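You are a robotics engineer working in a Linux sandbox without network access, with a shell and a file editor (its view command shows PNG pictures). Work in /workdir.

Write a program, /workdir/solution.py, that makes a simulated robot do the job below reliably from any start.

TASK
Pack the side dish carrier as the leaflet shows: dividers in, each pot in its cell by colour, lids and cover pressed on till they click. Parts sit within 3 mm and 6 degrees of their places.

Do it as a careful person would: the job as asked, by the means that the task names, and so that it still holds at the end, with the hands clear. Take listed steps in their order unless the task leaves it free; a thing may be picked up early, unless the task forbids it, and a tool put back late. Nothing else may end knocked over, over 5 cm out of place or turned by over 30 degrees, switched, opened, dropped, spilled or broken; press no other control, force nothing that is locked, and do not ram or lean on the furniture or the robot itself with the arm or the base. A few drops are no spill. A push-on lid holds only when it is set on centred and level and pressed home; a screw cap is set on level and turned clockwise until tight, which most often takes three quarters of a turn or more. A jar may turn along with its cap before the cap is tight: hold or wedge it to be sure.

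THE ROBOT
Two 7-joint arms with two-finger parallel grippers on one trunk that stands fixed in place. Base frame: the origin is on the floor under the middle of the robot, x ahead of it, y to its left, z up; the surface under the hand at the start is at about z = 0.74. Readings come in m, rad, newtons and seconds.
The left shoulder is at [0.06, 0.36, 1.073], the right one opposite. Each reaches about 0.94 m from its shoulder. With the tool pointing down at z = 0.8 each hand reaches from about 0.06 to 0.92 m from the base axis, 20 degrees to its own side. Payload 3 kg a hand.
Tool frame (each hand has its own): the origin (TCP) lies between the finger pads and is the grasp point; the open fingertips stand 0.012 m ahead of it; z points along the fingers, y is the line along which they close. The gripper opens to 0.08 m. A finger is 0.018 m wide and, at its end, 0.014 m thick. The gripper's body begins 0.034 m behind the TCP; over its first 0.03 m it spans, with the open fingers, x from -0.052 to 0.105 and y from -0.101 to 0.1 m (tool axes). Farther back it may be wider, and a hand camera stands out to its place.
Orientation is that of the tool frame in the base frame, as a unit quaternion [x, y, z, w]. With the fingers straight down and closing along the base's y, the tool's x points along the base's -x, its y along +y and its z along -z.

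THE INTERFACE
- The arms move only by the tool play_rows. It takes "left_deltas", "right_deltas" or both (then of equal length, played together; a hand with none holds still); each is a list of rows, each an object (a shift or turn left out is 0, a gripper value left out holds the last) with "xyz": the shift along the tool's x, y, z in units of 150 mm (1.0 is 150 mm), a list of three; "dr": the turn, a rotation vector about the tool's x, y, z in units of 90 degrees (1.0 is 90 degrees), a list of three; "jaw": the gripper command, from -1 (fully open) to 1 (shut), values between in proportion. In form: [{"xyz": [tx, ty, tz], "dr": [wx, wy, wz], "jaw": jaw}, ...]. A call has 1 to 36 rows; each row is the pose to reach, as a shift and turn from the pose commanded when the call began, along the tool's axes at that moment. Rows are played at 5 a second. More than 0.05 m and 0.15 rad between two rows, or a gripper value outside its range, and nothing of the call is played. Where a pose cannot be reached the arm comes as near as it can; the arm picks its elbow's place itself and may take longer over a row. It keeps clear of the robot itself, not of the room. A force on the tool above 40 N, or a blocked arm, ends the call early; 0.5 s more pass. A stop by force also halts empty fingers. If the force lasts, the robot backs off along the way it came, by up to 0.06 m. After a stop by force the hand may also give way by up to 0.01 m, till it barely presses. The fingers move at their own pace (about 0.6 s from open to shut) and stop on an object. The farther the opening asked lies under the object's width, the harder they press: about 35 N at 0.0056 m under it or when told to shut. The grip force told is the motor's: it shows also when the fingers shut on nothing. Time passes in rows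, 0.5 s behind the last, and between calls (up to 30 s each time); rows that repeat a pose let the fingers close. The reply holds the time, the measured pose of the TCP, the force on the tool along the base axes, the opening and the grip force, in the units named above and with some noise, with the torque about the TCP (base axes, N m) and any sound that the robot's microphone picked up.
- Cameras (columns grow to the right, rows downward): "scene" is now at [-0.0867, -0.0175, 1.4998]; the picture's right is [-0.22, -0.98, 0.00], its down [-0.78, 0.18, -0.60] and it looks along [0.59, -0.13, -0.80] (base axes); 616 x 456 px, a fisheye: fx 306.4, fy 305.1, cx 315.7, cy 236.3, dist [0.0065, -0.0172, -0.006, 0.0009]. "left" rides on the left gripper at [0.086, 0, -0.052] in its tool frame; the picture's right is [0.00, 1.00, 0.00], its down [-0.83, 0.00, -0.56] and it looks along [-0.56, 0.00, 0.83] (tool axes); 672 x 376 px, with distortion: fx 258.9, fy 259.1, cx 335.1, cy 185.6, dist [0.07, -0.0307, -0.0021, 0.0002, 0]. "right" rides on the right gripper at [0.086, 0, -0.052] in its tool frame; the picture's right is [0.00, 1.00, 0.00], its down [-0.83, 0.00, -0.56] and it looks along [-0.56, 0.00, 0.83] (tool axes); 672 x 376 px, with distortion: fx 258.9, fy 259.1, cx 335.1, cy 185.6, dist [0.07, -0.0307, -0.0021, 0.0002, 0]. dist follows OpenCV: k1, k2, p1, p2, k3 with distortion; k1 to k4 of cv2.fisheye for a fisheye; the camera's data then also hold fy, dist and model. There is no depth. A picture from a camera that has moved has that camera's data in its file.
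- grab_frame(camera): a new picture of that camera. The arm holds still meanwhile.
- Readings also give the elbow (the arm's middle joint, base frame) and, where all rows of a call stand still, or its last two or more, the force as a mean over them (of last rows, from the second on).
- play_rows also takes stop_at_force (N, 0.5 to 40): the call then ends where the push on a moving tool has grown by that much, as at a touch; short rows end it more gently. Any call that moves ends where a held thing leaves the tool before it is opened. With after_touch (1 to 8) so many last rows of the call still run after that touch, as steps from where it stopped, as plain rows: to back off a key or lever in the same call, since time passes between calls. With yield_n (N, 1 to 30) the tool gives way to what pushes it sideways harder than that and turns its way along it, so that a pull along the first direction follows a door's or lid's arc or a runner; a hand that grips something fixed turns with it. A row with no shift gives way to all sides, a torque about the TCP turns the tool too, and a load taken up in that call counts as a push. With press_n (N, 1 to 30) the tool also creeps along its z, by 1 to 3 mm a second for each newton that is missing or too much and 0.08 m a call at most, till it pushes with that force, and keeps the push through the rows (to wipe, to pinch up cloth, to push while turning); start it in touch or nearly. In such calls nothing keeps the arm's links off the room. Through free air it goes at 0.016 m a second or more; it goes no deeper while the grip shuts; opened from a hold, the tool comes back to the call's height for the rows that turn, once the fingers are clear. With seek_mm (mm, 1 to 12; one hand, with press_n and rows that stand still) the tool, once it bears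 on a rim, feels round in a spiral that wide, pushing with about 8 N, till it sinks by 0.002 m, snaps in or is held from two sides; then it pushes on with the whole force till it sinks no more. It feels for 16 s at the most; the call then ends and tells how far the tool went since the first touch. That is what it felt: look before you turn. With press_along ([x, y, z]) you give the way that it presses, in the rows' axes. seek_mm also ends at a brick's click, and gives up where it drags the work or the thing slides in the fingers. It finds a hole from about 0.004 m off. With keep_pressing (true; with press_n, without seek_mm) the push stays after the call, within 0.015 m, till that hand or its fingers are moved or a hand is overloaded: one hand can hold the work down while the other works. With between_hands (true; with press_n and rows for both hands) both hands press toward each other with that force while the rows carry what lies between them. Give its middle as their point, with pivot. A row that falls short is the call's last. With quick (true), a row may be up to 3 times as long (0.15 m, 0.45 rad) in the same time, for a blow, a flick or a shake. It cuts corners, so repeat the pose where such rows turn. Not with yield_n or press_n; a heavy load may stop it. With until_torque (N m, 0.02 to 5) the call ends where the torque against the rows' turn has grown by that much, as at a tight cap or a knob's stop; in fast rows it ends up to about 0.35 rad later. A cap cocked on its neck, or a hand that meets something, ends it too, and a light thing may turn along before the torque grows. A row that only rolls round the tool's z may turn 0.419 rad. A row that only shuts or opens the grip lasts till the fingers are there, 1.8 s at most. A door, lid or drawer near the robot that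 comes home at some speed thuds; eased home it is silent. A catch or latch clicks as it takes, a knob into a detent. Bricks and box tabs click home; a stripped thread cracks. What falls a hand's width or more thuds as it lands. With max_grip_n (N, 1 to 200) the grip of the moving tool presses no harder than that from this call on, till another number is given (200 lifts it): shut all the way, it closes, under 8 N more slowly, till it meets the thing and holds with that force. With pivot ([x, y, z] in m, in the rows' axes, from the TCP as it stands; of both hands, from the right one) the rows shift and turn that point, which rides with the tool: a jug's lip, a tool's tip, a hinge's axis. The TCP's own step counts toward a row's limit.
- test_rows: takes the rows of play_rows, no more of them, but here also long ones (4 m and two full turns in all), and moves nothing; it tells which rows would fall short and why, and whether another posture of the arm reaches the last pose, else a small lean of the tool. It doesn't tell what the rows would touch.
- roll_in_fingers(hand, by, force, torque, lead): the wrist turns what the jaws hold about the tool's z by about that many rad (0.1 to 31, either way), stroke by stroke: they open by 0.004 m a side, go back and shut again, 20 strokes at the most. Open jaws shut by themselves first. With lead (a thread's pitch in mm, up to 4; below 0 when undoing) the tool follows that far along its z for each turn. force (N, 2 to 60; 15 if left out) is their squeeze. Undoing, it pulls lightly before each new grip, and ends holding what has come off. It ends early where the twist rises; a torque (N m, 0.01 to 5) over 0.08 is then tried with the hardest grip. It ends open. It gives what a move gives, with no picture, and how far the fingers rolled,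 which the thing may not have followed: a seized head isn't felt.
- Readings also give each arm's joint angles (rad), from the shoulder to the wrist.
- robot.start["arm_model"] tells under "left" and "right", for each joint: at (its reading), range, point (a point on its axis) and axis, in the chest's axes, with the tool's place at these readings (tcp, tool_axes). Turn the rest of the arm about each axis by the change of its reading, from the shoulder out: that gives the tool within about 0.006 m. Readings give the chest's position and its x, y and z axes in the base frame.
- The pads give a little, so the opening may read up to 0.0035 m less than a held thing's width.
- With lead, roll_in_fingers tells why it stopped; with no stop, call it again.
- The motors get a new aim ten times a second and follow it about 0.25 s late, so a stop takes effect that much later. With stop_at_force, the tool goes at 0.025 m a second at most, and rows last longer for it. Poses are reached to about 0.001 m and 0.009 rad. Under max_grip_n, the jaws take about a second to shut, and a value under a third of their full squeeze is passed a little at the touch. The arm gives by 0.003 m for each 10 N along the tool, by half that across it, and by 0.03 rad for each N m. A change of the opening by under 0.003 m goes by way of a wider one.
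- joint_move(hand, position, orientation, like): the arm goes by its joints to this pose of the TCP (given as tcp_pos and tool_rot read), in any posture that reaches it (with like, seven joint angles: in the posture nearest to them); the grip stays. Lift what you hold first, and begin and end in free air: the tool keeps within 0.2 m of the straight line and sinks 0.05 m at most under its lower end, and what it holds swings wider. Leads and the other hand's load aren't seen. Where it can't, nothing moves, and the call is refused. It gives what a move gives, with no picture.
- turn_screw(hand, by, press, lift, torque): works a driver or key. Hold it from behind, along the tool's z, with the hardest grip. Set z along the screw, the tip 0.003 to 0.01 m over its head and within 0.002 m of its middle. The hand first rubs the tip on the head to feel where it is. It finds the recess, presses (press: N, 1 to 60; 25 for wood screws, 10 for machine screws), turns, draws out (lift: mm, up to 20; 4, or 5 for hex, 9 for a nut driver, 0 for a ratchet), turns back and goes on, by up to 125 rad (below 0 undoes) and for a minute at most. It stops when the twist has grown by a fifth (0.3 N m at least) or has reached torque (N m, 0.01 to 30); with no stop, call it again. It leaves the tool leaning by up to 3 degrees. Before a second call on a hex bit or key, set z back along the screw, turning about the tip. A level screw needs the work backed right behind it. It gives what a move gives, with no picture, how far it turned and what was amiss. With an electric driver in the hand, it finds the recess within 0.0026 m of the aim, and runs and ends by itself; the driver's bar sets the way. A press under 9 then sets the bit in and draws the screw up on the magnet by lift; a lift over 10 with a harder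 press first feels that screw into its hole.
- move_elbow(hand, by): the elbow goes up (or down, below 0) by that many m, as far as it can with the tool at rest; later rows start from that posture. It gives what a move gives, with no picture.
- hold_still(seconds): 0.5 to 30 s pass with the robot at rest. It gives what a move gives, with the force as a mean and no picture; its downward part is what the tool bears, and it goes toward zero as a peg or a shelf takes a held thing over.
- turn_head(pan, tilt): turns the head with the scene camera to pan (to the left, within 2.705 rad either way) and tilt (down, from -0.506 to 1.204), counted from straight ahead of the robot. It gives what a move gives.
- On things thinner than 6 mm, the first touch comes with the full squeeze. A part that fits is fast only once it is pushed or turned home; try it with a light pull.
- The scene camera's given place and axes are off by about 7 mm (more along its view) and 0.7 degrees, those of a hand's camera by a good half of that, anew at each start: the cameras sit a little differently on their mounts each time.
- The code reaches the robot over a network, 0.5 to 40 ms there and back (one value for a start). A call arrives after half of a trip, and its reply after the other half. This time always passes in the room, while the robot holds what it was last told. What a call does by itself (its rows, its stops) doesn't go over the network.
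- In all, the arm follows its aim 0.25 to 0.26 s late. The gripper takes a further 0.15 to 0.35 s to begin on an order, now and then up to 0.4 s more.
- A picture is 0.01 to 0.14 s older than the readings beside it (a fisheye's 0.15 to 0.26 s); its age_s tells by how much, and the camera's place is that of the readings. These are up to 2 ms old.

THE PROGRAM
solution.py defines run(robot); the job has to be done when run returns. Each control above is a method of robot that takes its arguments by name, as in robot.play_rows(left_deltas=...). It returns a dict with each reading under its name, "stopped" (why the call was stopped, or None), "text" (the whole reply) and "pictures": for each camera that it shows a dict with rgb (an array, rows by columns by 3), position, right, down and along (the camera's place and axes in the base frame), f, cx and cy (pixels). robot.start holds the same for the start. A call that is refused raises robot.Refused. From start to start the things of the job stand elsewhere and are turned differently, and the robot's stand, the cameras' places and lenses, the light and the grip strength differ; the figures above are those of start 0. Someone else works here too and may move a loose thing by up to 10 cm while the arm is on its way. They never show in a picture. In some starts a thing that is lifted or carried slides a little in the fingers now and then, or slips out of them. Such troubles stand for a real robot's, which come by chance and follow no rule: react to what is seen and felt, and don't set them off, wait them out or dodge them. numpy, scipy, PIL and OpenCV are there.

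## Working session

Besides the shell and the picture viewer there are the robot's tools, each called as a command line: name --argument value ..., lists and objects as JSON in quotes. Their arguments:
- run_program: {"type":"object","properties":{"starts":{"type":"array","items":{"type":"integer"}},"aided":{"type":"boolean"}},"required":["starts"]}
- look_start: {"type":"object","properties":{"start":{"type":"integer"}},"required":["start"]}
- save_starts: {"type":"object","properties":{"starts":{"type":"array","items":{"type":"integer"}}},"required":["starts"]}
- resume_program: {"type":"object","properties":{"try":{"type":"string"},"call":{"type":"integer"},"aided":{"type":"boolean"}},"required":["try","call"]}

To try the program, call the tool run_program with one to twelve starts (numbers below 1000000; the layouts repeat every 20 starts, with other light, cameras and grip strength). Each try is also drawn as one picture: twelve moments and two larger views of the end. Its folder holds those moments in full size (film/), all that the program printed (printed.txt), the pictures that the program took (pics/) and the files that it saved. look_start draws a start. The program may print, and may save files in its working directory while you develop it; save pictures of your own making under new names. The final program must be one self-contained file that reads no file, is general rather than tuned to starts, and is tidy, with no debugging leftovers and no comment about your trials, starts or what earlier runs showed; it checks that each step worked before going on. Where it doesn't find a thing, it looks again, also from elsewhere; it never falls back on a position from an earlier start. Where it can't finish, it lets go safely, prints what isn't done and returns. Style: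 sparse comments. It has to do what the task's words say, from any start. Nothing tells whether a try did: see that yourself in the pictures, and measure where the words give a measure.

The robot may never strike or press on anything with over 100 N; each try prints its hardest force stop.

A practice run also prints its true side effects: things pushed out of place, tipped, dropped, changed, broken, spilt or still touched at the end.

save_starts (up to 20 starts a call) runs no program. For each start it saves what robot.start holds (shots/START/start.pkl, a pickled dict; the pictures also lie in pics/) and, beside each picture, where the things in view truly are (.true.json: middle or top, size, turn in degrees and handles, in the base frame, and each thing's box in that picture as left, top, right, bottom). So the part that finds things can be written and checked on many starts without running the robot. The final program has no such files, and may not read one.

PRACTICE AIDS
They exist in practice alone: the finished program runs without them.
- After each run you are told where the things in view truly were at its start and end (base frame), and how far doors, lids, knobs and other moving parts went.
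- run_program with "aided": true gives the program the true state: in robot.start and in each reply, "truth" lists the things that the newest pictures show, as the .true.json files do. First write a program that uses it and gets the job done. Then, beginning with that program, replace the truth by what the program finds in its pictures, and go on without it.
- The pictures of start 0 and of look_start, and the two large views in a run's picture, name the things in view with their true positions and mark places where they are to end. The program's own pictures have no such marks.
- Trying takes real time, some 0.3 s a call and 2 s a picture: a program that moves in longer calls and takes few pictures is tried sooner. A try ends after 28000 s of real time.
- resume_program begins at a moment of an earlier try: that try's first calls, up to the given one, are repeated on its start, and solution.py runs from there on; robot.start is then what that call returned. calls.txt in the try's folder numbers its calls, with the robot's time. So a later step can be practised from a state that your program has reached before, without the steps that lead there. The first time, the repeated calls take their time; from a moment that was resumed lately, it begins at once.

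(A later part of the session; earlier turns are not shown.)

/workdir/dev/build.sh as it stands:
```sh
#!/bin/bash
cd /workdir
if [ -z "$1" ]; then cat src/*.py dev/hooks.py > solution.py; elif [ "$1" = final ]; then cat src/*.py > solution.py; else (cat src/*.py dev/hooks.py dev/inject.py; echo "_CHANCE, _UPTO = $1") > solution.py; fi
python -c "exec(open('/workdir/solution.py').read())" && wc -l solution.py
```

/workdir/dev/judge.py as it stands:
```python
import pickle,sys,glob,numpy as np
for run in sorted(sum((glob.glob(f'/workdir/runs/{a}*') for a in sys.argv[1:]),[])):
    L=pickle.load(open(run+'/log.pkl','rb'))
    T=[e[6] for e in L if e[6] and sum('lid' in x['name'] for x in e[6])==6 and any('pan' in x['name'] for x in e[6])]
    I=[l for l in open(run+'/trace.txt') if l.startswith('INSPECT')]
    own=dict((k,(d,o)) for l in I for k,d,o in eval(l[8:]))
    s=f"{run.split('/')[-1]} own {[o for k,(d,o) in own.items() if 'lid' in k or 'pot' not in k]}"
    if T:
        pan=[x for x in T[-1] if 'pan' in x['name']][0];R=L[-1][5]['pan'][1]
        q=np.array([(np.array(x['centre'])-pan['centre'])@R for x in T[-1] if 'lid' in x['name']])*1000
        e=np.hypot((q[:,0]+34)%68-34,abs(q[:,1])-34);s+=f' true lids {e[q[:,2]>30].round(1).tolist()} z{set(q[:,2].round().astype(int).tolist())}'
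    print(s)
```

```bash
cd /workdir; cat src/45_hands.py src/30_arm.py
```

```text
# ---------------------------------------------------------------- handling parts

class Handler(Bench):
    """Grips parts, sets them down, and gets fallen ones back into a state in which they can be packed."""

    def grip(self, arm, part, grasp):
        arm.grasp, arm.sounds, point = grasp, "", grasp.pose.p
        first_touch = 7 if grasp.width > 0.006 else part.squeeze
        arm.play([arm.aim.shifted(part.pose.R @ (grasp.sway @ point - point))] * 3, 0, max_grip_n=first_touch)
        arm.jaws(0, max_grip_n=part.squeeze)
        if not arm.grips:
            self.miss(part, f"the fingers shut to {arm.opening * 1000:.0f} mm on the {part.name}")
        part.ride_with(arm)
        axes = grasp.pose.R.T @ grasp.sway.R
        part.local = Pose((part.local @ grasp.sway @ point) * [1, 0, 1] - axes @ point, axes)
        arm.held, part.fallen, part.astray, part.failed_grasps = part, False, False, []

    def let_go(self, arm, holder):
        part, arm.held = arm.held, None
        part.ride_with(holder)
        arm.jaws(part.release if holder else arm.grasp.opening)
        arm.move(arm.aim.shifted(0.03 * UP), step=0.02)

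    def put_down(self, arm, part):
        """Sets the part on a free spot of the table, as upright as the grasp allows."""
        obstacles, options = self.obstacles(arm), []
        load = [thing.pose @ thing.hull for thing in self.known if thing.rides_with(arm)]
        load = arm.pose.inverse() @ np.vstack(load)
        for spot in self.spots:
            room = min(thing.distance(spot[None])[0] for thing in obstacles[1:]) - part.solids[0][1]
            for yaw, lean in grid(np.arange(12) * np.pi / 6, np.linspace(-1.1, 0.6, 18)) if room > 0.012 else []:
                tool = tool_pose([0, 0, 0], yaw, lean)
                tool = tool.shifted(spot - tool @ part.local @ part.middle).at_height(TABLE - (tool @ load)[:, 2].min())
                cost = 20 * (tool @ part.local).tilt + 8 * length(tool.p - arm.aim.p) + 0.1 / room
                options.append((cost + self.effort(arm, tool.shifted(0.004 * UP), arm.grasp.opening, obstacles), tool))
        options = [tool for cost, tool in sorted(options, key=itemgetter(0))[:30] if cost < np.inf]
        tool = next((tool for tool in options if arm.reaches(tool.shifted(0.06 * UP), tool)), None)
        if tool is None:
            raise Lost(f"there is no room to set the {part.name} down")
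        self.go(arm, tool.shifted(0.015 * UP))
        arm.feel(tool.shifted(-0.004 * UP), 3)
        part.missed = True
        self.let_go(arm, None)

    def hand_over(self, giver, part, grasp):
        """The hands meet in the middle, both leaning alike."""
        taker, first = self.other(giver), part.local.inverse()
        left = unit(grasp.pose.R[:, 2] - first.R[:, 2]) * giver.side
        up = -unit(grasp.pose.R[:, 2] + first.R[:, 2])
        self.go(giver, Pose([0.5, 0, TABLE + 0.19], [np.cross(left, up), left, up]) @ first)
        tool = part.pose @ grasp.pose
        self.go(taker, tool.backed(0.12), grasp.opening)
        taker.move(tool.backed(0.025), step=0.02)
        try:
            if not taker.feel(tool, 4):
                raise Trouble(f"the {taker.name} hand could not take the {part.name} over")
            self.grip(taker, part, grasp)
        finally:
            self.busy, free = part.holder, self.other(part.holder)
            free.held = None
            free.jaws(0.08)
            free.move(free.aim.backed(0.12))
            self.park(free)
        self.go(taker, tool_pose(taker.aim.p, taker.aim.yaw))

    def turn_upright(self, part):
        grasp = part.second_grasp(self.busy.grasp.pose)
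        if grasp:
            self.hand_over(self.busy, part, grasp)
        if part.stands_alone:
            self.put_down(self.busy, part)

    def ways_out(self, part):
        """Costs and poses of the ways along which a lying divider can slide to where it can be gripped."""
        def overlap(pose):
            return sum((thing.gaps(pose @ plate) < 0).sum() for thing in obstacles)

        def crowding(tool):
            return min(30, *(self.effort(arm, tool, 0.05, obstacles) for arm in self.arms))

        obstacles, lowest = self.obstacles(self.busy, part), (part.pose @ part.hull)[:, 2].min()
        start = upright(part.pose @ part.middle, np.arctan2(part.pose.R[1, 0], part.pose.R[0, 0])).at_height(lowest)
        plate = grid(np.linspace(-1, 1, 21) * (part.radius - 0.003), [-0.014, 0, 0.014], [0.003])
        tools = [tool_pose([x * part.radius, 0, 0.015], np.pi * (x > 0)) for x in (-0.9, -0.55, 0.55, 0.9)]
        allowed = overlap(start)
        for along, across, swing in grid(np.linspace(-0.2, 0.2, 17), np.linspace(-0.06, 0.06, 9), [0, -0.4, 0.4]):
            way = [start @ upright([s * along, s * across, 0], s * s * swing) for s in np.linspace(0, 1, 9)]
            if all(overlap(pose) <= allowed for pose in way[::-1]):
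                cost = np.mean([crowding(way[-1] @ tool) for tool in tools])
                if cost < 28:
                    yield cost + 40 * np.hypot(along, across) + 3 * abs(swing) + RANDOM.uniform(0, part.attempts), way

    def drag(self, part):
        """Slides a lying divider out under the fingertips; tells whether there was a way."""
        height = (part.pose @ part.middle)[2] + 0.016
        for _, way in sorted(self.ways_out(part), key=itemgetter(0)):
            options = []
            for arm, yaw, lean in product(self.arms, (-np.pi / 2, np.pi / 2), (0, 0.35)):
                tools = [tool_pose(pose.p, pose.yaw + yaw, lean).at_height(height + 0.01 * lean) for pose in way]
                cost = sum(self.effort(arm, tool, 0.04, self.obstacles(arm, part)) for tool in tools)
                options.append((cost + 50 * lean, arm, tools))
            cost, arm, tools = min(options, key=itemgetter(0))
            if cost < np.inf:
                self.use(arm)
                self.go(arm, tools[0].shifted(0.025 * UP), 0.04)
                part.missed = True
                arm.slide(tools)
                return True
        return False
# ---------------------------------------------------------------- arms

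FINGER_SKIN = np.vstack([grid(np.linspace(-0.009, 0.009, 5), np.linspace(0, 0.014, 6), [0.012]),
                         np.linspace([0, 0.014, 0.012], [0, 0.017, 0], 5),
                         np.linspace([0, 0.017, 0], [0, 0.028, -0.025], 8)])
HAND_SKIN = np.vstack([grid([-0.025, 0, 0.025], np.linspace(-0.085, 0.085, 41), [-0.036]),
                       grid(np.linspace(-0.02, 0.02, 11), [-0.096, 0.096], [-0.041]),
                       grid([-0.025, 0.025], [-0.103, 0.103], [-0.065, -0.11]),
                       grid([-0.05, 0.05, 0.08, 0.105], [-0.02, 0.02], [-0.034, -0.08]),
                       ring(0.09, -0.15, 8), ring(0.07, -0.28, 8)])


class Trouble(Exception):
    """A step went wrong in a way that another attempt may mend."""


class Lost(Exception):
    """The job cannot be finished."""


class HemmedIn(Lost):
    """No hand can get at a part."""


class Arm:
    def __init__(self, robot, name):
        self.robot, self.name, self.reply = robot, name, robot.start
        self.side = 1 if name == "left" else -1
        model = robot.start["arm_model"][name]
        chest = Pose(robot.start["chest position"], np.transpose(robot.start["chest axes"]))
        self.shoulder = chest @ model["point"][0]
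        self.aim = Pose(self.read("tcp_pos"), turn(turn_vector(chest.R @ np.transpose(model["tool_axes"]))))
        self.doubt = np.array([0.2, 0.01])
        self.rest = tool_pose([0.37, self.side * 0.55, TABLE + 0.3], -self.side * 0.7)
        self.camera = Camera(robot.start["pictures"][name], self.aim)
        self.held, self.grasp, self.sounds, self.pressed = None, None, "", False

    def read(self, what):
        return np.array(self.reply[f"{self.name}_{what}"])

    @property
    def pose(self):
        return Pose(self.read("tcp_pos"), Rotation.from_quat(self.read("tool_rot")).as_matrix())

    @property
    def opening(self):
        return float(self.read("gripper_width"))

    @property
    def grips(self):
        return max(0.7 * self.grasp.width - 0.002, 0.0014) < self.opening < self.grasp.width + 0.002

    @property
    def winding(self):
        return length(self.read("joint angles")[:3])

    def bearing(self, p):
        return np.arctan2(p[1] - self.shoulder[1], p[0] - self.shoulder[0])

    def unwrapped_yaw(self, pose):
        """The tool's yaw, counted so that it stays inside the last joint's range."""
        middle = self.bearing(pose.p) - self.side * np.pi / 4
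        return middle + wrap(pose.yaw - middle)

    def strain(self, pose):
        """How awkward a tool pose is for this arm; infinite if it is out of reach."""
        along = pose.R[:, 2]
        flange = pose.p - 0.207 * along - self.shoulder
        outward = unit(flange - along * (flange @ along))
        stretch = length(flange - 0.088 * outward)
        roll = self.side * np.arctan2(-outward @ pose.R[:, 1], -outward @ pose.R[:, 0])
        roll = wrap(roll + np.pi / 4) - np.pi / 4
        if not (0.225 < stretch < 0.713 and -3.4 < roll < 1.8 and along[2] < -0.4):
            return np.inf
        excess = (stretch - 0.66) / 0.03, (0.3 - stretch) / 0.04, (-self.side * pose.p[1] - 0.17) / 0.09
        return 0.15 * roll ** 2 + (np.maximum(excess, 0) ** 2).sum()

    def rows(self, poses):
        steps = [self.aim.inverse() @ pose for pose in poses]
        return [{"xyz": (step.p / 0.15).tolist(), "dr": (turn_vector(step.R) / (np.pi / 2)).tolist()} for step in steps]

    def play(self, poses, opening=None, **options):
        """Plays the poses as rows and keeps track of the commanded pose, from which rows count."""
        rows = self.rows(poses)
        if opening is not None:
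            rows[0]["jaw"] = float(np.clip(1 - opening / 0.04, -1, 1))
        try:
            self.reply = self.robot.play_rows(**{f"{self.name}_deltas": rows}, **options)
        except self.robot.Refused as refusal:
            raise Trouble(f"a move was refused ({refusal})")
        self.sounds += str(self.reply.get("heard", ""))
        goal, tool = poses[-1], self.pose
        miss, twist = tool.p - goal.p, turn_vector(goal.R.T @ tool.R)
        arrived = not self.reply["stopped"] and not any("out of reach" in key for key in self.reply)
        self.doubt[0] += (length(goal.p - self.aim.p) / 0.2) ** 2
        if not arrived or self.pressed:
            self.doubt[0] = 1e6
        if length(twist) > 0.03 or "yield_n" in options:
            self.doubt[1] = 1e6
        self.pressed &= goal is self.aim
        # Running mean of the misses; a doubt of 1 is the scatter of a single arrival.
        gain = self.doubt / (self.doubt + 1)
        self.aim = Pose(goal.p + gain[0] * miss, turn(turn_vector(goal.R @ turn(gain[1] * twist))))
        self.doubt = gain + [0.02, 0.002]
        return arrived

    def line(self, start, goal, step):
        """Rows along a straight line, eased at both ends."""
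        swing = self.unwrapped_yaw(goal) - self.unwrapped_yaw(start)
        rest = turn_vector((turn(swing * UP) @ start.R).T @ goal.R)
        count = max(length(goal.p - start.p) / step, length(swing * UP + start.R @ rest) / 0.14)
        pace = np.r_[0.4, np.ones(int(count)), 0.55, 0.1]
        return [Pose(start.p + s * (goal.p - start.p), turn(s * swing * UP) @ start.R @ turn(s * rest))
                for s in np.cumsum(pace) / pace.sum()]

    def move(self, *goals, step=0.045, opening=None):
        legs = [self.line(a, b, step) for a, b in zip((self.aim,) + goals, goals)]
        poses = sum(legs, [])
        while poses:
            arrived = self.play(poses[:21], opening)
            if self.held and not self.grips:
                raise Trouble(f"the {self.held.name} has left the fingers")
            if not arrived:
                raise Trouble(f"the {self.name} arm did not arrive ({self.reply['stopped'] or 'out of reach'})")
            poses, opening = poses[21:], None

    def reaches(self, *goals):
        poses = sum((self.line(a, b, 0.045)[::-4][::-1] for a, b in zip((self.aim,) + goals, goals)), [])
        return "fall short" not in self.robot.test_rows(**{f"{self.name}_deltas": self.rows(poses)})["text"]

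    def feel(self, goal, force):
        """Goes slowly toward the goal; tells whether it got there without a touch."""
        count = int(np.clip(length(goal.p - self.aim.p) / 0.004 + 1, 1, 36))
        way = [Pose(p, goal.R) for p in np.linspace(self.aim.p, goal.p, count + 1)[1:]]
        return self.play(way, stop_at_force=force)

    def press(self, force, poses, **options):
        self.pressed = True
        self.play(poses, press_n=force, press_along=(-UP @ self.aim.R).tolist(), **options)

    def slide(self, way):
        """Presses on what lies under the first pose and takes it along the way."""
        self.feel(way[0].at_height(TABLE + 0.008), 3)
        self.press(12, [self.aim] * 8)
        way = [pose.at_height(self.aim.p[2]) for pose in way]
        self.press(12, way + way[-1:], stop_at_force=12)
        self.move(self.aim.shifted(0.03 * UP), step=0.02)

    def jaws(self, opening, **options):
        self.play([self.aim] * 2, opening, **options)

    def unwind(self):
        """Returns to the posture of the start if the shoulder has wound itself up."""
        if self.winding > 1.4:
            with suppress(self.robot.Refused):
                self.reply = self.robot.joint_move(hand=self.name, position=self.aim.p.tolist(),
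                                                   orientation=Rotation.from_matrix(self.aim.R).as_quat().tolist(),
                                                   like=list(self.robot.start[f"{self.name}_joint angles"]))
                self.aim = self.pose if self.reply["stopped"] else self.aim

    def look(self):
        view = View(self.robot.grab_frame(camera=self.name)["pictures"][self.name], self.camera)
        view.hide_fingers(self.pose, self.opening)
        return view

    def skin(self, pose, opening, loaded=True):
        """Points on the hand and the forearm, and on the fingers and what they hold, for a pose of the tool."""
        forearm = np.linspace(pose @ (-0.25 * UP), self.shoulder + 0.2 * UP, 6)
        finger = FINGER_SKIN + [0, opening / 2, 0]
        tips = [finger, finger * [1, -1, 1], grid([0], np.linspace(-0.5, 0.5, 16) * opening, [0.005])]
        if self.held and loaded:
            tips.append(self.held.local @ self.held.hull)
        return np.vstack([pose @ HAND_SKIN, forearm]), pose @ np.vstack(tips)
```

run_program --starts '[2,5,8]' --aided true

```text
start 2: the program ran to its end; ended at 907 s after 531 calls; force stops 0; side effects: none; picture: runs/021_start2/film.png
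truly, at the start (base frame, m): carrier pan middle [0.554, 0.046, 0.753], turned -95.0 degrees; long divider middle [0.754, 0.036, 0.762], turned -69.0 degrees; short divider middle [0.698, 0.015, 0.762], turned -69.0 degrees; short divider middle [0.726, 0.025, 0.762], turned -69.0 degrees; kimchi pot middle [0.412, 0.336, 0.763], turned 58.0 degrees; spinach pot middle [0.751, 0.191, 0.763], turned -177.0 degrees; pickled radish pot middle [0.557, 0.328, 0.763], turned 65.0 degrees; black bean pot middle [0.434, 0.218, 0.763], turned -48.0 degrees; bean sprout pot middle [0.674, 0.346, 0.763], turned -69.0 degrees; seaweed pot middle [0.549, 0.236, 0.763], turned 0.0 degrees; pot lid middle [0.413, 0.129, 0.751], turned 91.0 degrees; pot lid middle [0.415, 0.023, 0.751], turned 20.0 degrees; pot lid middle [0.412, -0.064, 0.751], turned 93.0 degrees; pot lid middle [0.425, -0.158, 0.751], turned 15.0 degrees; pot lid middle [0.535, -0.168, 0.751], turned 117.0 degrees; pot lid middle [0.679, -0.168, 0.751], turned 170.0 degrees
truly, at the end (base frame, m): carrier pan middle [0.554, 0.046, 0.753], turned -95.0 degrees; carrier cover middle [0.554, 0.046, 0.798], turned 85.0 degrees
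Trying again: the blue pot has left the fingers.
Trying again: the lid of the green pot has left the fingers.
Trying again: the lid of the white pot has left the fingers.
Trying again: the cover has left the fingers.
The carrier is packed.

start 5: the program ran to its end; ended at 897 s after 533 calls; force stops 0; side effects: none; picture: runs/021_start5/film.png
truly, at the start (base frame, m): carrier pan middle [0.555, -0.07, 0.753], turned -90.0 degrees; long divider middle [0.72, -0.004, 0.762], turned -93.0 degrees; short divider middle [0.66, -0.001, 0.762], turned -93.0 degrees; short divider middle [0.69, -0.002, 0.762], turned -93.0 degrees; kimchi pot middle [0.463, 0.27, 0.763], turned -51.0 degrees; spinach pot middle [0.642, 0.117, 0.763], turned -137.0 degrees; pickled radish pot middle [0.553, 0.223, 0.763], turned -88.0 degrees; black bean pot middle [0.477, 0.162, 0.763], turned -75.0 degrees; bean sprout pot middle [0.65, 0.248, 0.763], turned -76.0 degrees; seaweed pot middle [0.561, 0.079, 0.763], turned 90.0 degrees; pot lid middle [0.42, 0.014, 0.751], turned 47.0 degrees; pot lid middle [0.394, -0.079, 0.751], turned -95.0 degrees; pot lid middle [0.428, -0.167, 0.751], turned -3.0 degrees; pot lid middle [0.44, -0.314, 0.751], turned 112.0 degrees; pot lid middle [0.565, -0.3, 0.751], turned 2.0 degrees; pot lid middle [0.667, -0.238, 0.751], turned -100.0 degrees
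truly, at the end (base frame, m): carrier pan middle [0.555, -0.069, 0.753], turned -90.0 degrees; carrier cover middle [0.555, -0.069, 0.798], turned 90.0 degrees
Trying again: the red pot has left the fingers.
Trying again: the green pot has left the fingers.
Trying again: the blue pot has left the fingers.
Trying again: the lid of the white pot has left the fingers.
Trying again: the lid of the blue pot has left the fingers.
Trying again: the cover has left the fingers.
The carrier is packed.

start 8: the program ran to its end; ended at 700 s after 419 calls; force stops 0; side effects: none; picture: runs/021_start8/film.png
truly, at the start (base frame, m): carrier pan middle [0.505, -0.02, 0.753], turned -90.0 degrees; long divider middle [0.687, -0.03, 0.762], turned -89.0 degrees; short divider middle [0.627, -0.031, 0.762], turned -89.0 degrees; short divider middle [0.657, -0.031, 0.762], turned -89.0 degrees; kimchi pot middle [0.345, 0.214, 0.763], turned -169.0 degrees; spinach pot middle [0.658, 0.15, 0.763], turned 0.0 degrees; pickled radish pot middle [0.631, 0.231, 0.763], turned 119.0 degrees; black bean pot middle [0.421, 0.151, 0.763], turned -174.0 degrees; bean sprout pot middle [0.631, 0.362, 0.763], turned -20.0 degrees; seaweed pot middle [0.53, 0.211, 0.763], turned 146.0 degrees; pot lid middle [0.324, 0.088, 0.751], turned 67.0 degrees; pot lid middle [0.355, -0.009, 0.751], turned 113.0 degrees; pot lid middle [0.352, -0.147, 0.751], turned 81.0 degrees; pot lid middle [0.439, -0.196, 0.751], turned 83.0 degrees; pot lid middle [0.549, -0.196, 0.751], turned 93.0 degrees; pot lid middle [0.694, -0.198, 0.751], turned -82.0 degrees
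truly, at the end (base frame, m): carrier pan middle [0.506, -0.02, 0.753], turned -90.0 degrees; carrier cover middle [0.506, -0.02, 0.798], turned 90.0 degrees
Trying again: the lid of the green pot has left the fingers.
Trying again: the cover has left the fingers.
The carrier is packed.
```

```bash
cd /workdir; cat src/40_bench.py; cat dev/ev.sh dev/tr.sh
```

```text
# ---------------------------------------------------------------- finding things and getting about

SEARCH_SPOTS = [(0.55, -0.12), (0.5, 0.2), (0.55, -0.42), (0.36, -0.05), (0.7, 0.15), (0.7, -0.25), (0.38, 0.35)]
MOUNT_SLACK = [0.006] * 3 + [0.01] * 3


def viewpoint(target, distance, yaw, lean):
    pose = tool_pose(target, yaw, lean)
    return pose.shifted(-pose.R @ (LENS @ (distance * UP)))


class Bench:
    """Knows where things are, and moves the arms among them."""

    def __init__(self, robot, things):
        self.things, self.table, self.rack = things, Table("table"), Rack("rack")
        self.arms = [Arm(robot, "right"), Arm(robot, "left")]
        self.busy, self.setbacks = self.arms[0], 0
        self.spots = []  # places where something can be set down

    @property
    def known(self):
        return [thing for thing in self.things if thing.found]

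    def other(self, arm):
        return self.arms[arm is self.arms[0]]

    def obstacles(self, arm, *left_out):
        fixed = [self.table, self.rack, Lane(self.other(arm).shoulder, self.other(arm).rest.p, 0.1)]
        return fixed + [thing for thing in self.known if thing not in left_out and not thing.rides_with(arm)]

    def whim(self, count=None):
        """A random cost, so that a choice which keeps failing is not made for ever."""
        return RANDOM.uniform(0, 1.5 * max(self.setbacks - 1, 0), count)

    def effort(self, arm, pose, opening, obstacles, loaded=True):
        """The cost of a tool pose in strain and crowding; infinite if it cannot be taken."""
        cost = arm.strain(pose)
        if cost < np.inf:
            hand, tips = arm.skin(pose, opening, loaded)
            for thing in obstacles:
                gap = min(thing.gaps(hand).min(), 3 * thing.gaps(tips).min())
                if gap < 0:
                    return np.inf
                cost += 12 * np.exp(-gap / 0.005)
        return cost

    def go(self, arm, goal, opening=None):
        """Moves to the goal, over whatever is in the way."""
        obstacles, start = self.obstacles(arm), arm.aim
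        margin = 0.011 + (0.1 * arm.held.radius if arm.held else 0)
        for height in np.arange(min(start.p[2], goal.p[2]), TABLE + 0.5, 0.008):
            first, last = (pose.at_height(max(height, pose.p[2])) for pose in (start, goal))
            swept = np.vstack([points for pose in arm.line(first, last, 0.015)
                               for width in {arm.opening, opening or arm.opening} for points in arm.skin(pose, width)])
            if all(thing.gaps(swept).min() > margin for thing in obstacles):
                break
        way = [high for high, low in ((first, start), (last, goal)) if high.p[2] > low.p[2]]
        arm.move(*way, goal, step=0.03 if arm.held else 0.045, opening=opening)

    def park(self, arm):
        if length(arm.aim.p - arm.rest.p) > 0.02:
            self.go(arm, arm.rest)
            arm.unwind()

    def use(self, arm):
        self.park(self.other(arm))
        self.busy = arm

    def vantage(self, arm, target, distance, yaw, lean, lanes=()):
        """The feasible viewpoint that is closest to the wanted one."""
        obstacles, best = self.obstacles(arm) + list(lanes), (np.inf, None)
        changes = grid(np.linspace(-3, 3, 31), np.linspace(-0.3, 0.6, 7), [1, 0.85, 1.15])
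        costs = (changes - [0, 0, 1]) ** 2 @ [3, 12, 50] + 4 * self.whim(len(changes))
        for index in np.argsort(costs):
            if costs[index] < best[0]:
                swing, tip, scale = changes[index]
                pose = viewpoint(target, distance * scale, yaw + swing, lean + tip)
                cost = costs[index] + self.effort(arm, pose, 0.08, obstacles)
                best = (cost, pose) if cost < best[0] else best
        if best[1] is None:
            raise Trouble(f"the {arm.name} hand has no place to look from")
        return best[1]

    def look(self, arm, target, distance, yaw, lean):
        self.go(arm, self.vantage(arm, target, distance, yaw, lean), None if arm.held else 0.08)
        return arm.look()

    def search(self, thing, views, middle=(0.55, -0.08), reach=0.6, slack=0):
        """Searches the table in each view in turn, and judges the guesses by all of them."""
        best = (0.0, None)
        for view in views:
            for start in table_guesses(view, thing, self.known, middle, reach):
                score, pose = best_fit(views, thing, self.known, [start], thing.level_slack + slack, 0.65)
                if (score > best[0] + 0.02 and abs(pose.p[2] - TABLE) < 0.02 and thing.looks_right(views, pose.p)
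                        and is_free(pose.p + 0.005 * UP, thing, self.known)):
                    best = score, pose.at_height(TABLE + thing.rest)
            if best[0] > thing.sure:
                break
        return best

    def detect(self, thing, views, *where, doubt=0.2, **options):
        score, pose = self.search(thing, views, *where, **options)
        if score > thing.sure - doubt:
            thing.found_at(pose)
        return not thing.missed

    def search_fallen(self, part, views, middle):
        """The pose of a part that may lie any way up, on the table or on other things."""
        part.fallen = True
        middles = RANDOM.uniform([-0.2, -0.2, 0], [0.2, 0.2, 0.09], (150000, 3)) + [*middle, TABLE]
        for view in views:
            colours, shown = view.sample(middles[:, None] + ring(0.8 * part.middle[2], 0, 3))
            middles = middles[(part.has_tint(tints(colours)) | ~shown).any(1)]
        middles = middles[sum(view.shows(middles) for view in views) > 1]
        if not len(middles):
            return None
        best = (0.0, None)
        for _ in range(3):
            places, axes = RANDOM.choice(middles, 30000), Rotation.random(30000, RANDOM).as_matrix()
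            starts = hunt(views, part, self.known, places, axes, [0.015] * 3 + [0.6] * 3, 0.006, 12)
            starts += [start @ part.flip for start in starts] + [part.pose]
            for start in starts + [part.levelled(start) for start in starts if start.tilt < 0.5]:
                slack = [0.01] * 3 + [min(start.tilt, 0.2)] * 2 + [0.2]
                score, pose = best_fit(views, part, self.known, [start], slack, 1.2)
                if score > min(part.sure - 0.08, 0.68) and self.could_be(part, pose):
                    score += 0.04 * ((pose.tilt < 0.12) + pose.R[2, 2])
                    score += 0.2 * np.mean([part.markings(view, pose) for view in views])
                    best = (score, pose) if score > best[0] else best
            if best[0] > 0.9:
                break
        return best[1]

    def could_be(self, part, pose):
        hull, others = pose @ part.hull, [thing for thing in self.known if not thing.missed]
        sunk = sum((thing.gaps(hull) < -0.004).mean() for thing in others if not thing.rides_with(part))
        return hull[:, 2].min() > TABLE - 0.005 and sunk < 0.2 and has_room(part, pose @ part.middle, pose.R, others)

    def track(self, thing, views, dead_band=0.0, slack=None):
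        score, pose = measure(views, thing, self.known, slack or thing.level_slack)
        if score < thing.sure and not thing.holder:
            elsewhere = self.search(thing, views, thing.pose.p, 0.13)
            score, pose = elsewhere if elsewhere[0] > score + 0.05 else (score, pose)
        if score < thing.sure - 0.25:
            self.miss(thing)
        if thing.offset_from(pose) > dead_band:
            thing.pose = pose

    def miss(self, thing, sign=None):
        thing.missed = True
        raise Trouble(sign or f"the {thing.name} is not where it was")

    def seems_gone(self, thing, views, share=0.4):
        matches = [Match(view, thing, self.known, 6) for view in views]
        in_sight = sum(match.usable.mean() for match in matches)
        return in_sight > 0.2 and sum(match.hits(0.0025).mean() for match in matches) < share * in_sight

    def notice_changes(self, view):
        for thing in self.known:
            if not thing.holder and length(thing.pose.p - view.pose.p) < 0.4 and self.seems_gone(thing, [view]):
                score, pose = self.search(thing, [view], thing.pose.p, 0.13)
                if score > thing.sure:
                    thing.pose = pose

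    def look_around(self, arm, place):
        arm = self.other(arm) if isinstance(arm.held, Cover) else arm
        self.use(arm)
        yaws = arm.bearing(place) + arm.side * np.array([1.0, -0.5, -2.0])
        yaws = yaws[::1 if (arm.unwrapped_yaw(arm.aim) - yaws[1]) * arm.side > 0 else -1]
        return [self.look(arm, [*place, TABLE + 0.02], 0.29, yaw, -0.1) for yaw in yaws]

    def find(self, thing):
        """Looks where the thing was, then all over the table."""
        thing.ride_with(None)
        places = [(self.busy, thing.pose.p[:2])] * thing.found + [(self.arms[y > 0], (x, y)) for x, y in SEARCH_SPOTS]
        for arm, place in places:
            views, thing.fallen = self.look_around(arm, place), False
            if self.detect(thing, views, doubt=0.07):
                return
            pose = isinstance(thing, Part) and self.search_fallen(thing, views, place)
            if pose and length(pose.p[:2] - place) > 0.09:
                pose = self.search_fallen(thing, self.look_around(arm, pose.p[:2]), pose.p[:2])
            if pose:
                return thing.found_at(pose)
        raise Lost(f"the {thing.name} is nowhere to be seen")
#!/bin/bash
for d in /workdir/runs/$1*; do echo == $(basename $d); grep -E 'INJECT|FALLEN|PLAN.*True|PRINT|no reach' $d/trace.txt | grep -v 'has left the\|packed' | sed 's/ divider//; s/lid of the/lid/; s/ pot//; s/  */ /g; s/PRINT Trying again/!/; s/ row.*//; s/ at \[[^]]*\]//; s/ open.*//; s/pics \[\([0-9]*\)[^]]*\]/@\1/' | uniq -w 12 | cut -c1-130; done
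#!/bin/bash
# tr.sh RUN pattern before after
grep -E -B${3:-4} -A${4:-4} "$2" /workdir/runs/${1/s/_start}/trace.txt | cut -d'|' -f1 | sed -e "s/{'stop_at_force': \(.\)}/feel/; s/  */ /g; s/; the commanded pose is now the measured one//" | cut -c1-${5:-200}
```

```bash
cd /workdir/dev; ./ev.sh 021; python judge.py 021; ./build.sh "{'Divider': 1.0}, 3; _LATE = 0"; tail -2 ../solution.py
```

```text
== 021_start2
INJECT blue
FALLEN blue True @53 s 0.92 err[ 0.4 -0.2 0.5] tilt 0/0 6s
INJECT lid green
FALLEN lid green True @76 s 0.82 err[0.3 0.4 0.2] tilt 16/17 14s
INJECT lid white
FALLEN lid white True @109 s 0.74 err[ 0.5 -0.1 0.2] tilt 0/0 17s
INJECT cover
FALLEN cover True @133 s 0.84 11s
== 021_start5
INJECT red
FALLEN red True @33 s 0.99 err[ 0.5 -0.3 -0.4] tilt 84/85 5s
PLAN red left cost 19.2 [ 3. 0. 24.5] [0. 1.41 0. ]
INJECT green
FALLEN green True @51 s 0.93 err[-0.1 0.2 0.4] tilt 0/0 6s
INJECT blue
FALLEN blue True @70 s 0.95 err[ 0.5 -0. 0.6] tilt 53/53 5s
INJECT lid white
FALLEN lid white True @106 s 0.80 err[ 0.5 -0.5 0.2] tilt 6/7 18s
INJECT lid blue
INJECT cover
== 021_start8
INJECT lid green
FALLEN lid green True @61 s 0.90 err[0.2 0.1 0.8] tilt 0/0 5s
INJECT cover
FALLEN cover True @97 s 1.00 6s
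021_start2 own [1.1, 1.1, 1.3, 0.7, 0.6, 0.3, 1.5, 0.4, 1.2, 0.7] true lids [0.7, 2.1, 1.6, 0.8, 1.1, 1.2] z{42}
021_start5 own [0.6, 1.1, 1.0, 1.9, 1.1, 0.5, 0.4, 0.4, 0.7, 0.6] true lids [0.0, 1.0, 1.0, 1.4, 1.0, 0.0] z{42}
021_start8 own [1.2, 0.9, 1.4, 0.4, 0.9, 0.6, 1.2, 0.8, 1.2, 1.1] true lids [1.0, 1.0, 1.4, 1.0, 1.0, 2.0] z{42}
1740 solution.py
_LATE = 0
_CHANCE, _UPTO = {'Divider': 1.0}, 3; _LATE = 0
```

View /workdir/runs/021_start5/film.png

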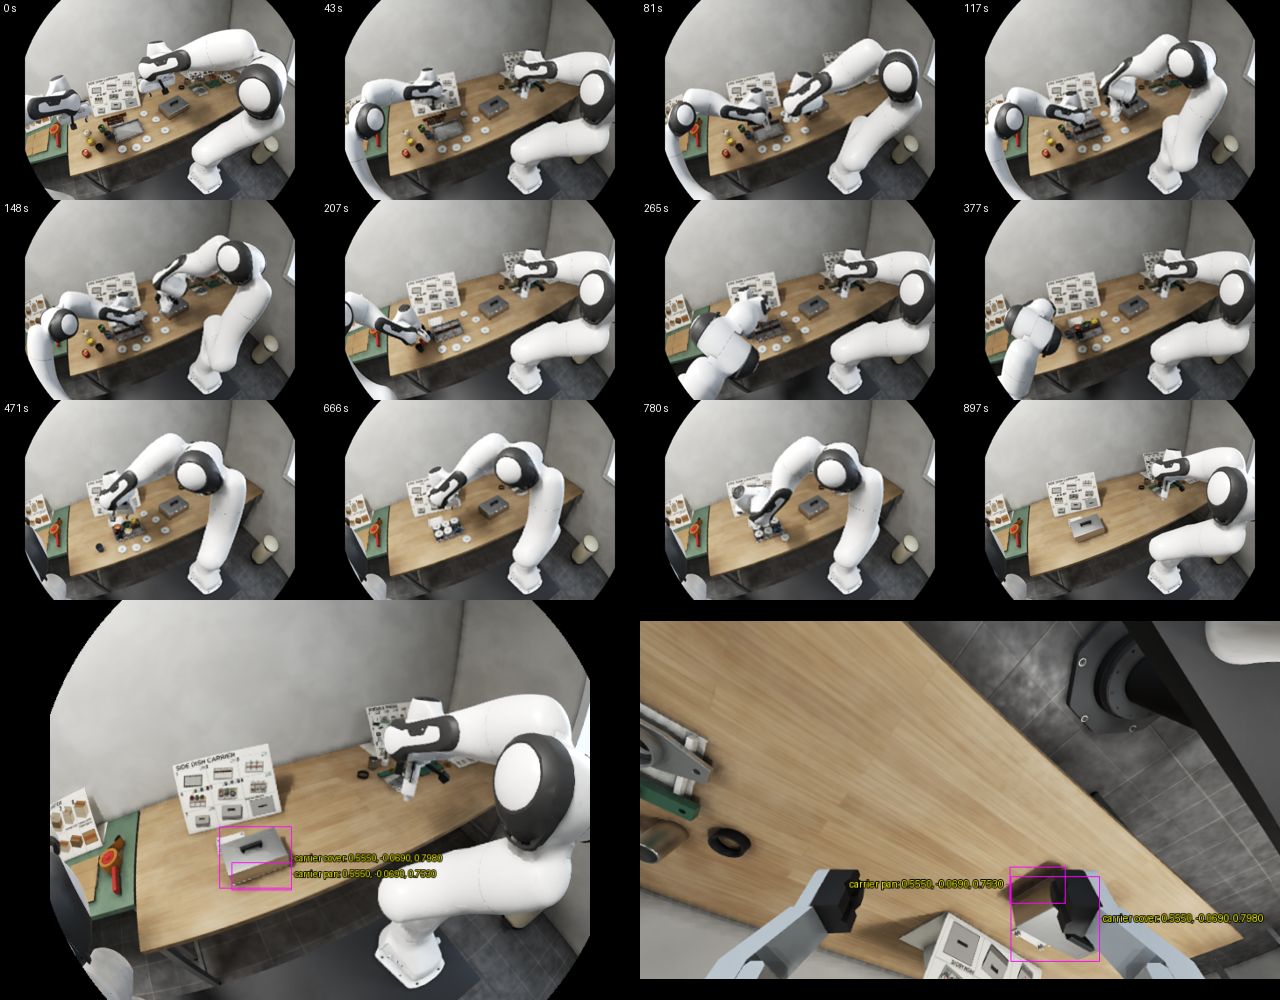

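run_program --starts '[8,18,10]' --aided true

```text
start 8: the program ran to its end; ended at 1004 s after 552 calls; force stops 0; side effects: none; picture: runs/022_start8/film.png
truly, at the start (base frame, m): carrier pan middle [0.505, -0.02, 0.753], turned -90.0 degrees; long divider middle [0.687, -0.03, 0.762], turned -89.0 degrees; short divider middle [0.627, -0.031, 0.762], turned -89.0 degrees; short divider middle [0.657, -0.031, 0.762], turned -89.0 degrees; kimchi pot middle [0.345, 0.214, 0.763], turned -169.0 degrees; spinach pot middle [0.658, 0.15, 0.763], turned 0.0 degrees; pickled radish pot middle [0.631, 0.231, 0.763], turned 119.0 degrees; black bean pot middle [0.421, 0.151, 0.763], turned -174.0 degrees; bean sprout pot middle [0.631, 0.362, 0.763], turned -20.0 degrees; seaweed pot middle [0.53, 0.211, 0.763], turned 146.0 degrees; pot lid middle [0.324, 0.088, 0.751], turned 67.0 degrees; pot lid middle [0.355, -0.009, 0.751], turned 113.0 degrees; pot lid middle [0.352, -0.147, 0.751], turned 81.0 degrees; pot lid middle [0.439, -0.196, 0.751], turned 83.0 degrees; pot lid middle [0.549, -0.196, 0.751], turned 93.0 degrees; pot lid middle [0.694, -0.198, 0.751], turned -82.0 degrees
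truly, at the end (base frame, m): carrier pan middle [0.464, 0.004, 0.753], turned -107.0 degrees; long divider middle [0.463, -0.035, 0.759], turned -113.0 degrees; short divider middle [0.461, -0.015, 0.761], turned -4.0 degrees; short divider middle [0.487, -0.037, 0.745], turned 59.0 degrees; kimchi pot middle [0.345, 0.214, 0.763], turned -169.0 degrees; spinach pot middle [0.658, 0.15, 0.763], turned 0.0 degrees; pickled radish pot middle [0.631, 0.231, 0.763], turned 119.0 degrees; black bean pot middle [0.421, 0.153, 0.763], turned -174.0 degrees; bean sprout pot middle [0.631, 0.362, 0.763], turned -20.0 degrees; seaweed pot middle [0.53, 0.211, 0.763], turned 146.0 degrees; pot lid middle [0.324, 0.088, 0.751], turned 67.0 degrees; pot lid middle [0.355, -0.009, 0.751], turned 113.0 degrees; pot lid middle [0.352, -0.147, 0.751], turned 81.0 degrees; pot lid middle [0.439, -0.196, 0.751], turned 83.0 degrees; pot lid middle [0.549, -0.196, 0.751], turned 93.0 degrees; pot lid middle [0.694, -0.198, 0.751], turned -82.0 degrees
2 mm off in the fingers.
Trying again: the left short divider stopped 9 mm over its seat.
The left short divider sits 11 mm off in the fingers.
Trying again: the left short divider stopped 10 mm over its seat.
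The left short divider sits 11 mm off in the fingers.
Trying again: the left short divider stopped 9 mm over its seat.
The left short divider sits 13 mm off in the fingers.
Trying again: the left arm did not arrive (out of reach).
Trying again: the left arm did not arrive (out of reach).
Trying again: the left arm did not arrive (out of reach).
SKIP left short divider the left short divider would not go into its place
Trying again: the right short divider has left the fingers.
Trying again: the right short divider stopped 12 mm over its seat.
The right short divider sits 4 mm off in the fingers.
Trying again: the right short divider stopped 19 mm over its seat.
The right short divider sits 9 mm off in the fingers.
Trying again: the right short divider stopped 18 mm over its seat.
Trying again: the right short divider stopped 13 mm over its seat.
The right short divider sits 14 mm off in the fingers.
Trying again: the right short divider stopped 19 mm over its seat.
The right short divider sits 4 mm off in the fingers.
Trying again: the right short divider stopped 14 mm over its seat.
The right short divider sits 8 mm off in the fingers.
Trying again: the right short divider stopped 13 mm over its seat.
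The right short divider sits 13 mm off in the fingers.
Trying again: the right short divider stopped 14 mm over its seat.
The right short divider sits 6 mm off in the fingers.
Trying again: the right short divider stopped 15 mm over its seat.
The right short divider sits 4 mm off in the fingers.
Trying again: the right short divider stopped 10 mm over its seat.
The right short divider sits 6 mm off in the fingers.
Trying again: the right short divider stopped 13 mm over its seat.
The right short divider sits 4 mm off in the fingers.
Trying again: the right short divider stopped 12 mm over its seat.
The right short divider sits 5 mm off in the fingers.
Trying again: the right short divider stopped 9 mm over its seat.
The right short divider sits 7 mm off in the fingers.
Trying again: the right short divider stopped 12 mm over its seat.
The right short divider sits 7 mm off in the fingers.
Trying again: the right short divider stopped 13 mm over its seat.
SKIP right short divider the right short divider would not go into its place
The carrier is packed.

start 18: the program ran to its end; ended at 485 s after 247 calls; force stops 0; side effects: none; picture: runs/022_start18/film.png
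truly, at the start (base frame, m): carrier pan middle [0.593, -0.12, 0.753], turned -92.0 degrees; long divider middle [0.809, -0.104, 0.762], turned -91.0 degrees; short divider middle [0.749, -0.103, 0.762], turned -91.0 degrees; short divider middle [0.779, -0.103, 0.762], turned -91.0 degrees; kimchi pot middle [0.5, 0.206, 0.763], turned -113.0 degrees; spinach pot middle [0.746, 0.035, 0.763], turned 68.0 degrees; pickled radish pot middle [0.577, 0.287, 0.763], turned 77.0 degrees; black bean pot middle [0.507, 0.095, 0.763], turned -176.0 degrees; bean sprout pot middle [0.721, 0.137, 0.763], turned -134.0 degrees; seaweed pot middle [0.644, 0.034, 0.763], turned 2.0 degrees; pot lid middle [0.456, -0.009, 0.751], turned 69.0 degrees; pot lid middle [0.454, -0.133, 0.751], turned 86.0 degrees; pot lid middle [0.458, -0.216, 0.751], turned 99.0 degrees; pot lid middle [0.54, -0.318, 0.751], turned 75.0 degrees; pot lid middle [0.639, -0.316, 0.751], turned 101.0 degrees; pot lid middle [0.746, -0.235, 0.751], turned 119.0 degrees
truly, at the end (base frame, m): carrier pan middle [0.593, -0.12, 0.753], turned -92.0 degrees; long divider middle [0.592, -0.12, 0.761], turned -92.0 degrees; short divider middle [0.593, -0.086, 0.761], turned 178.0 degrees; short divider middle [0.591, -0.155, 0.761], turned 178.0 degrees; kimchi pot middle [0.5, 0.206, 0.763], turned -113.0 degrees; spinach pot middle [0.746, 0.035, 0.763], turned 68.0 degrees; pickled radish pot middle [0.577, 0.287, 0.763], turned 77.0 degrees; black bean pot middle [0.507, 0.095, 0.763], turned -176.0 degrees; bean sprout pot middle [0.721, 0.137, 0.763], turned -134.0 degrees; seaweed pot middle [0.644, 0.034, 0.763], turned 2.0 degrees; pot lid middle [0.456, -0.009, 0.751], turned 69.0 degrees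; pot lid middle [0.454, -0.133, 0.751], turned 86.0 degrees; pot lid middle [0.458, -0.216, 0.751], turned 99.0 degrees; pot lid middle [0.54, -0.318, 0.751], turned 75.0 degrees; pot lid middle [0.639, -0.316, 0.751], turned 101.0 degrees; pot lid middle [0.746, -0.235, 0.751], turned 119.0 degrees
Trying again: the long divider has left the fingers.
Trying again: the fingers shut to 0 mm on the long divider.
Trying again: the fingers shut to 0 mm on the long divider.
Trying again: the fingers shut to 0 mm on the long divider.
The long divider sits 20 mm off in the fingers.
Trying again: the left short divider has left the fingers.
Trying again: the right short divider has left the fingers.
The carrier is packed.

start 10: the program ran to its end; ended at 796 s after 445 calls; force stops 0; side effects: none; picture: runs/022_start10/film.png
truly, at the start (base frame, m): carrier pan middle [0.611, -0.132, 0.753], turned -86.0 degrees; long divider middle [0.788, -0.126, 0.762], turned -87.0 degrees; short divider middle [0.728, -0.129, 0.762], turned -87.0 degrees; short divider middle [0.758, -0.127, 0.762], turned -87.0 degrees; kimchi pot middle [0.455, 0.122, 0.763], turned -87.0 degrees; spinach pot middle [0.754, 0.086, 0.763], turned -95.0 degrees; pickled radish pot middle [0.573, 0.214, 0.763], turned -96.0 degrees; black bean pot middle [0.54, 0.069, 0.763], turned -60.0 degrees; bean sprout pot middle [0.745, 0.273, 0.763], turned -87.0 degrees; seaweed pot middle [0.66, 0.068, 0.763], turned -172.0 degrees; pot lid middle [0.459, -0.026, 0.751], turned 78.0 degrees; pot lid middle [0.445, -0.106, 0.751], turned 89.0 degrees; pot lid middle [0.451, -0.251, 0.751], turned 107.0 degrees; pot lid middle [0.534, -0.303, 0.751], turned 87.0 degrees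; pot lid middle [0.623, -0.299, 0.751], turned 74.0 degrees; pot lid middle [0.709, -0.296, 0.751], turned 90.0 degrees
truly, at the end (base frame, m): carrier pan middle [0.611, -0.132, 0.753], turned -86.0 degrees; long divider middle [0.611, -0.132, 0.761], turned -86.0 degrees; short divider middle [0.712, -0.049, 0.744], turned -91.0 degrees; short divider middle [0.609, -0.098, 0.761], turned -176.0 degrees; kimchi pot middle [0.455, 0.122, 0.763], turned -87.0 degrees; spinach pot middle [0.754, 0.086, 0.763], turned -95.0 degrees; pickled radish pot middle [0.573, 0.214, 0.763], turned -96.0 degrees; black bean pot middle [0.54, 0.069, 0.763], turned -60.0 degrees; bean sprout pot middle [0.745, 0.273, 0.763], turned -87.0 degrees; seaweed pot middle [0.661, 0.068, 0.763], turned -172.0 degrees; pot lid middle [0.459, -0.026, 0.751], turned 78.0 degrees; pot lid middle [0.445, -0.106, 0.751], turned 89.0 degrees; pot lid middle [0.451, -0.251, 0.751], turned 107.0 degrees; pot lid middle [0.534, -0.303, 0.751], turned 87.0 degrees; pot lid middle [0.623, -0.299, 0.751], turned 74.0 degrees; pot lid middle [0.709, -0.296, 0.751], turned 90.0 degrees
Trying again: the long divider has left the fingers.
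Trying again: the left short divider has left the fingers.
The right short divider has moved.
Trying again: the fingers shut to 0 mm on the right short divider.
Trying again: the hand met something on its way down to the right short divider.
SKIP right short divider the right short divider would not go into its place
The carrier is packed.
```

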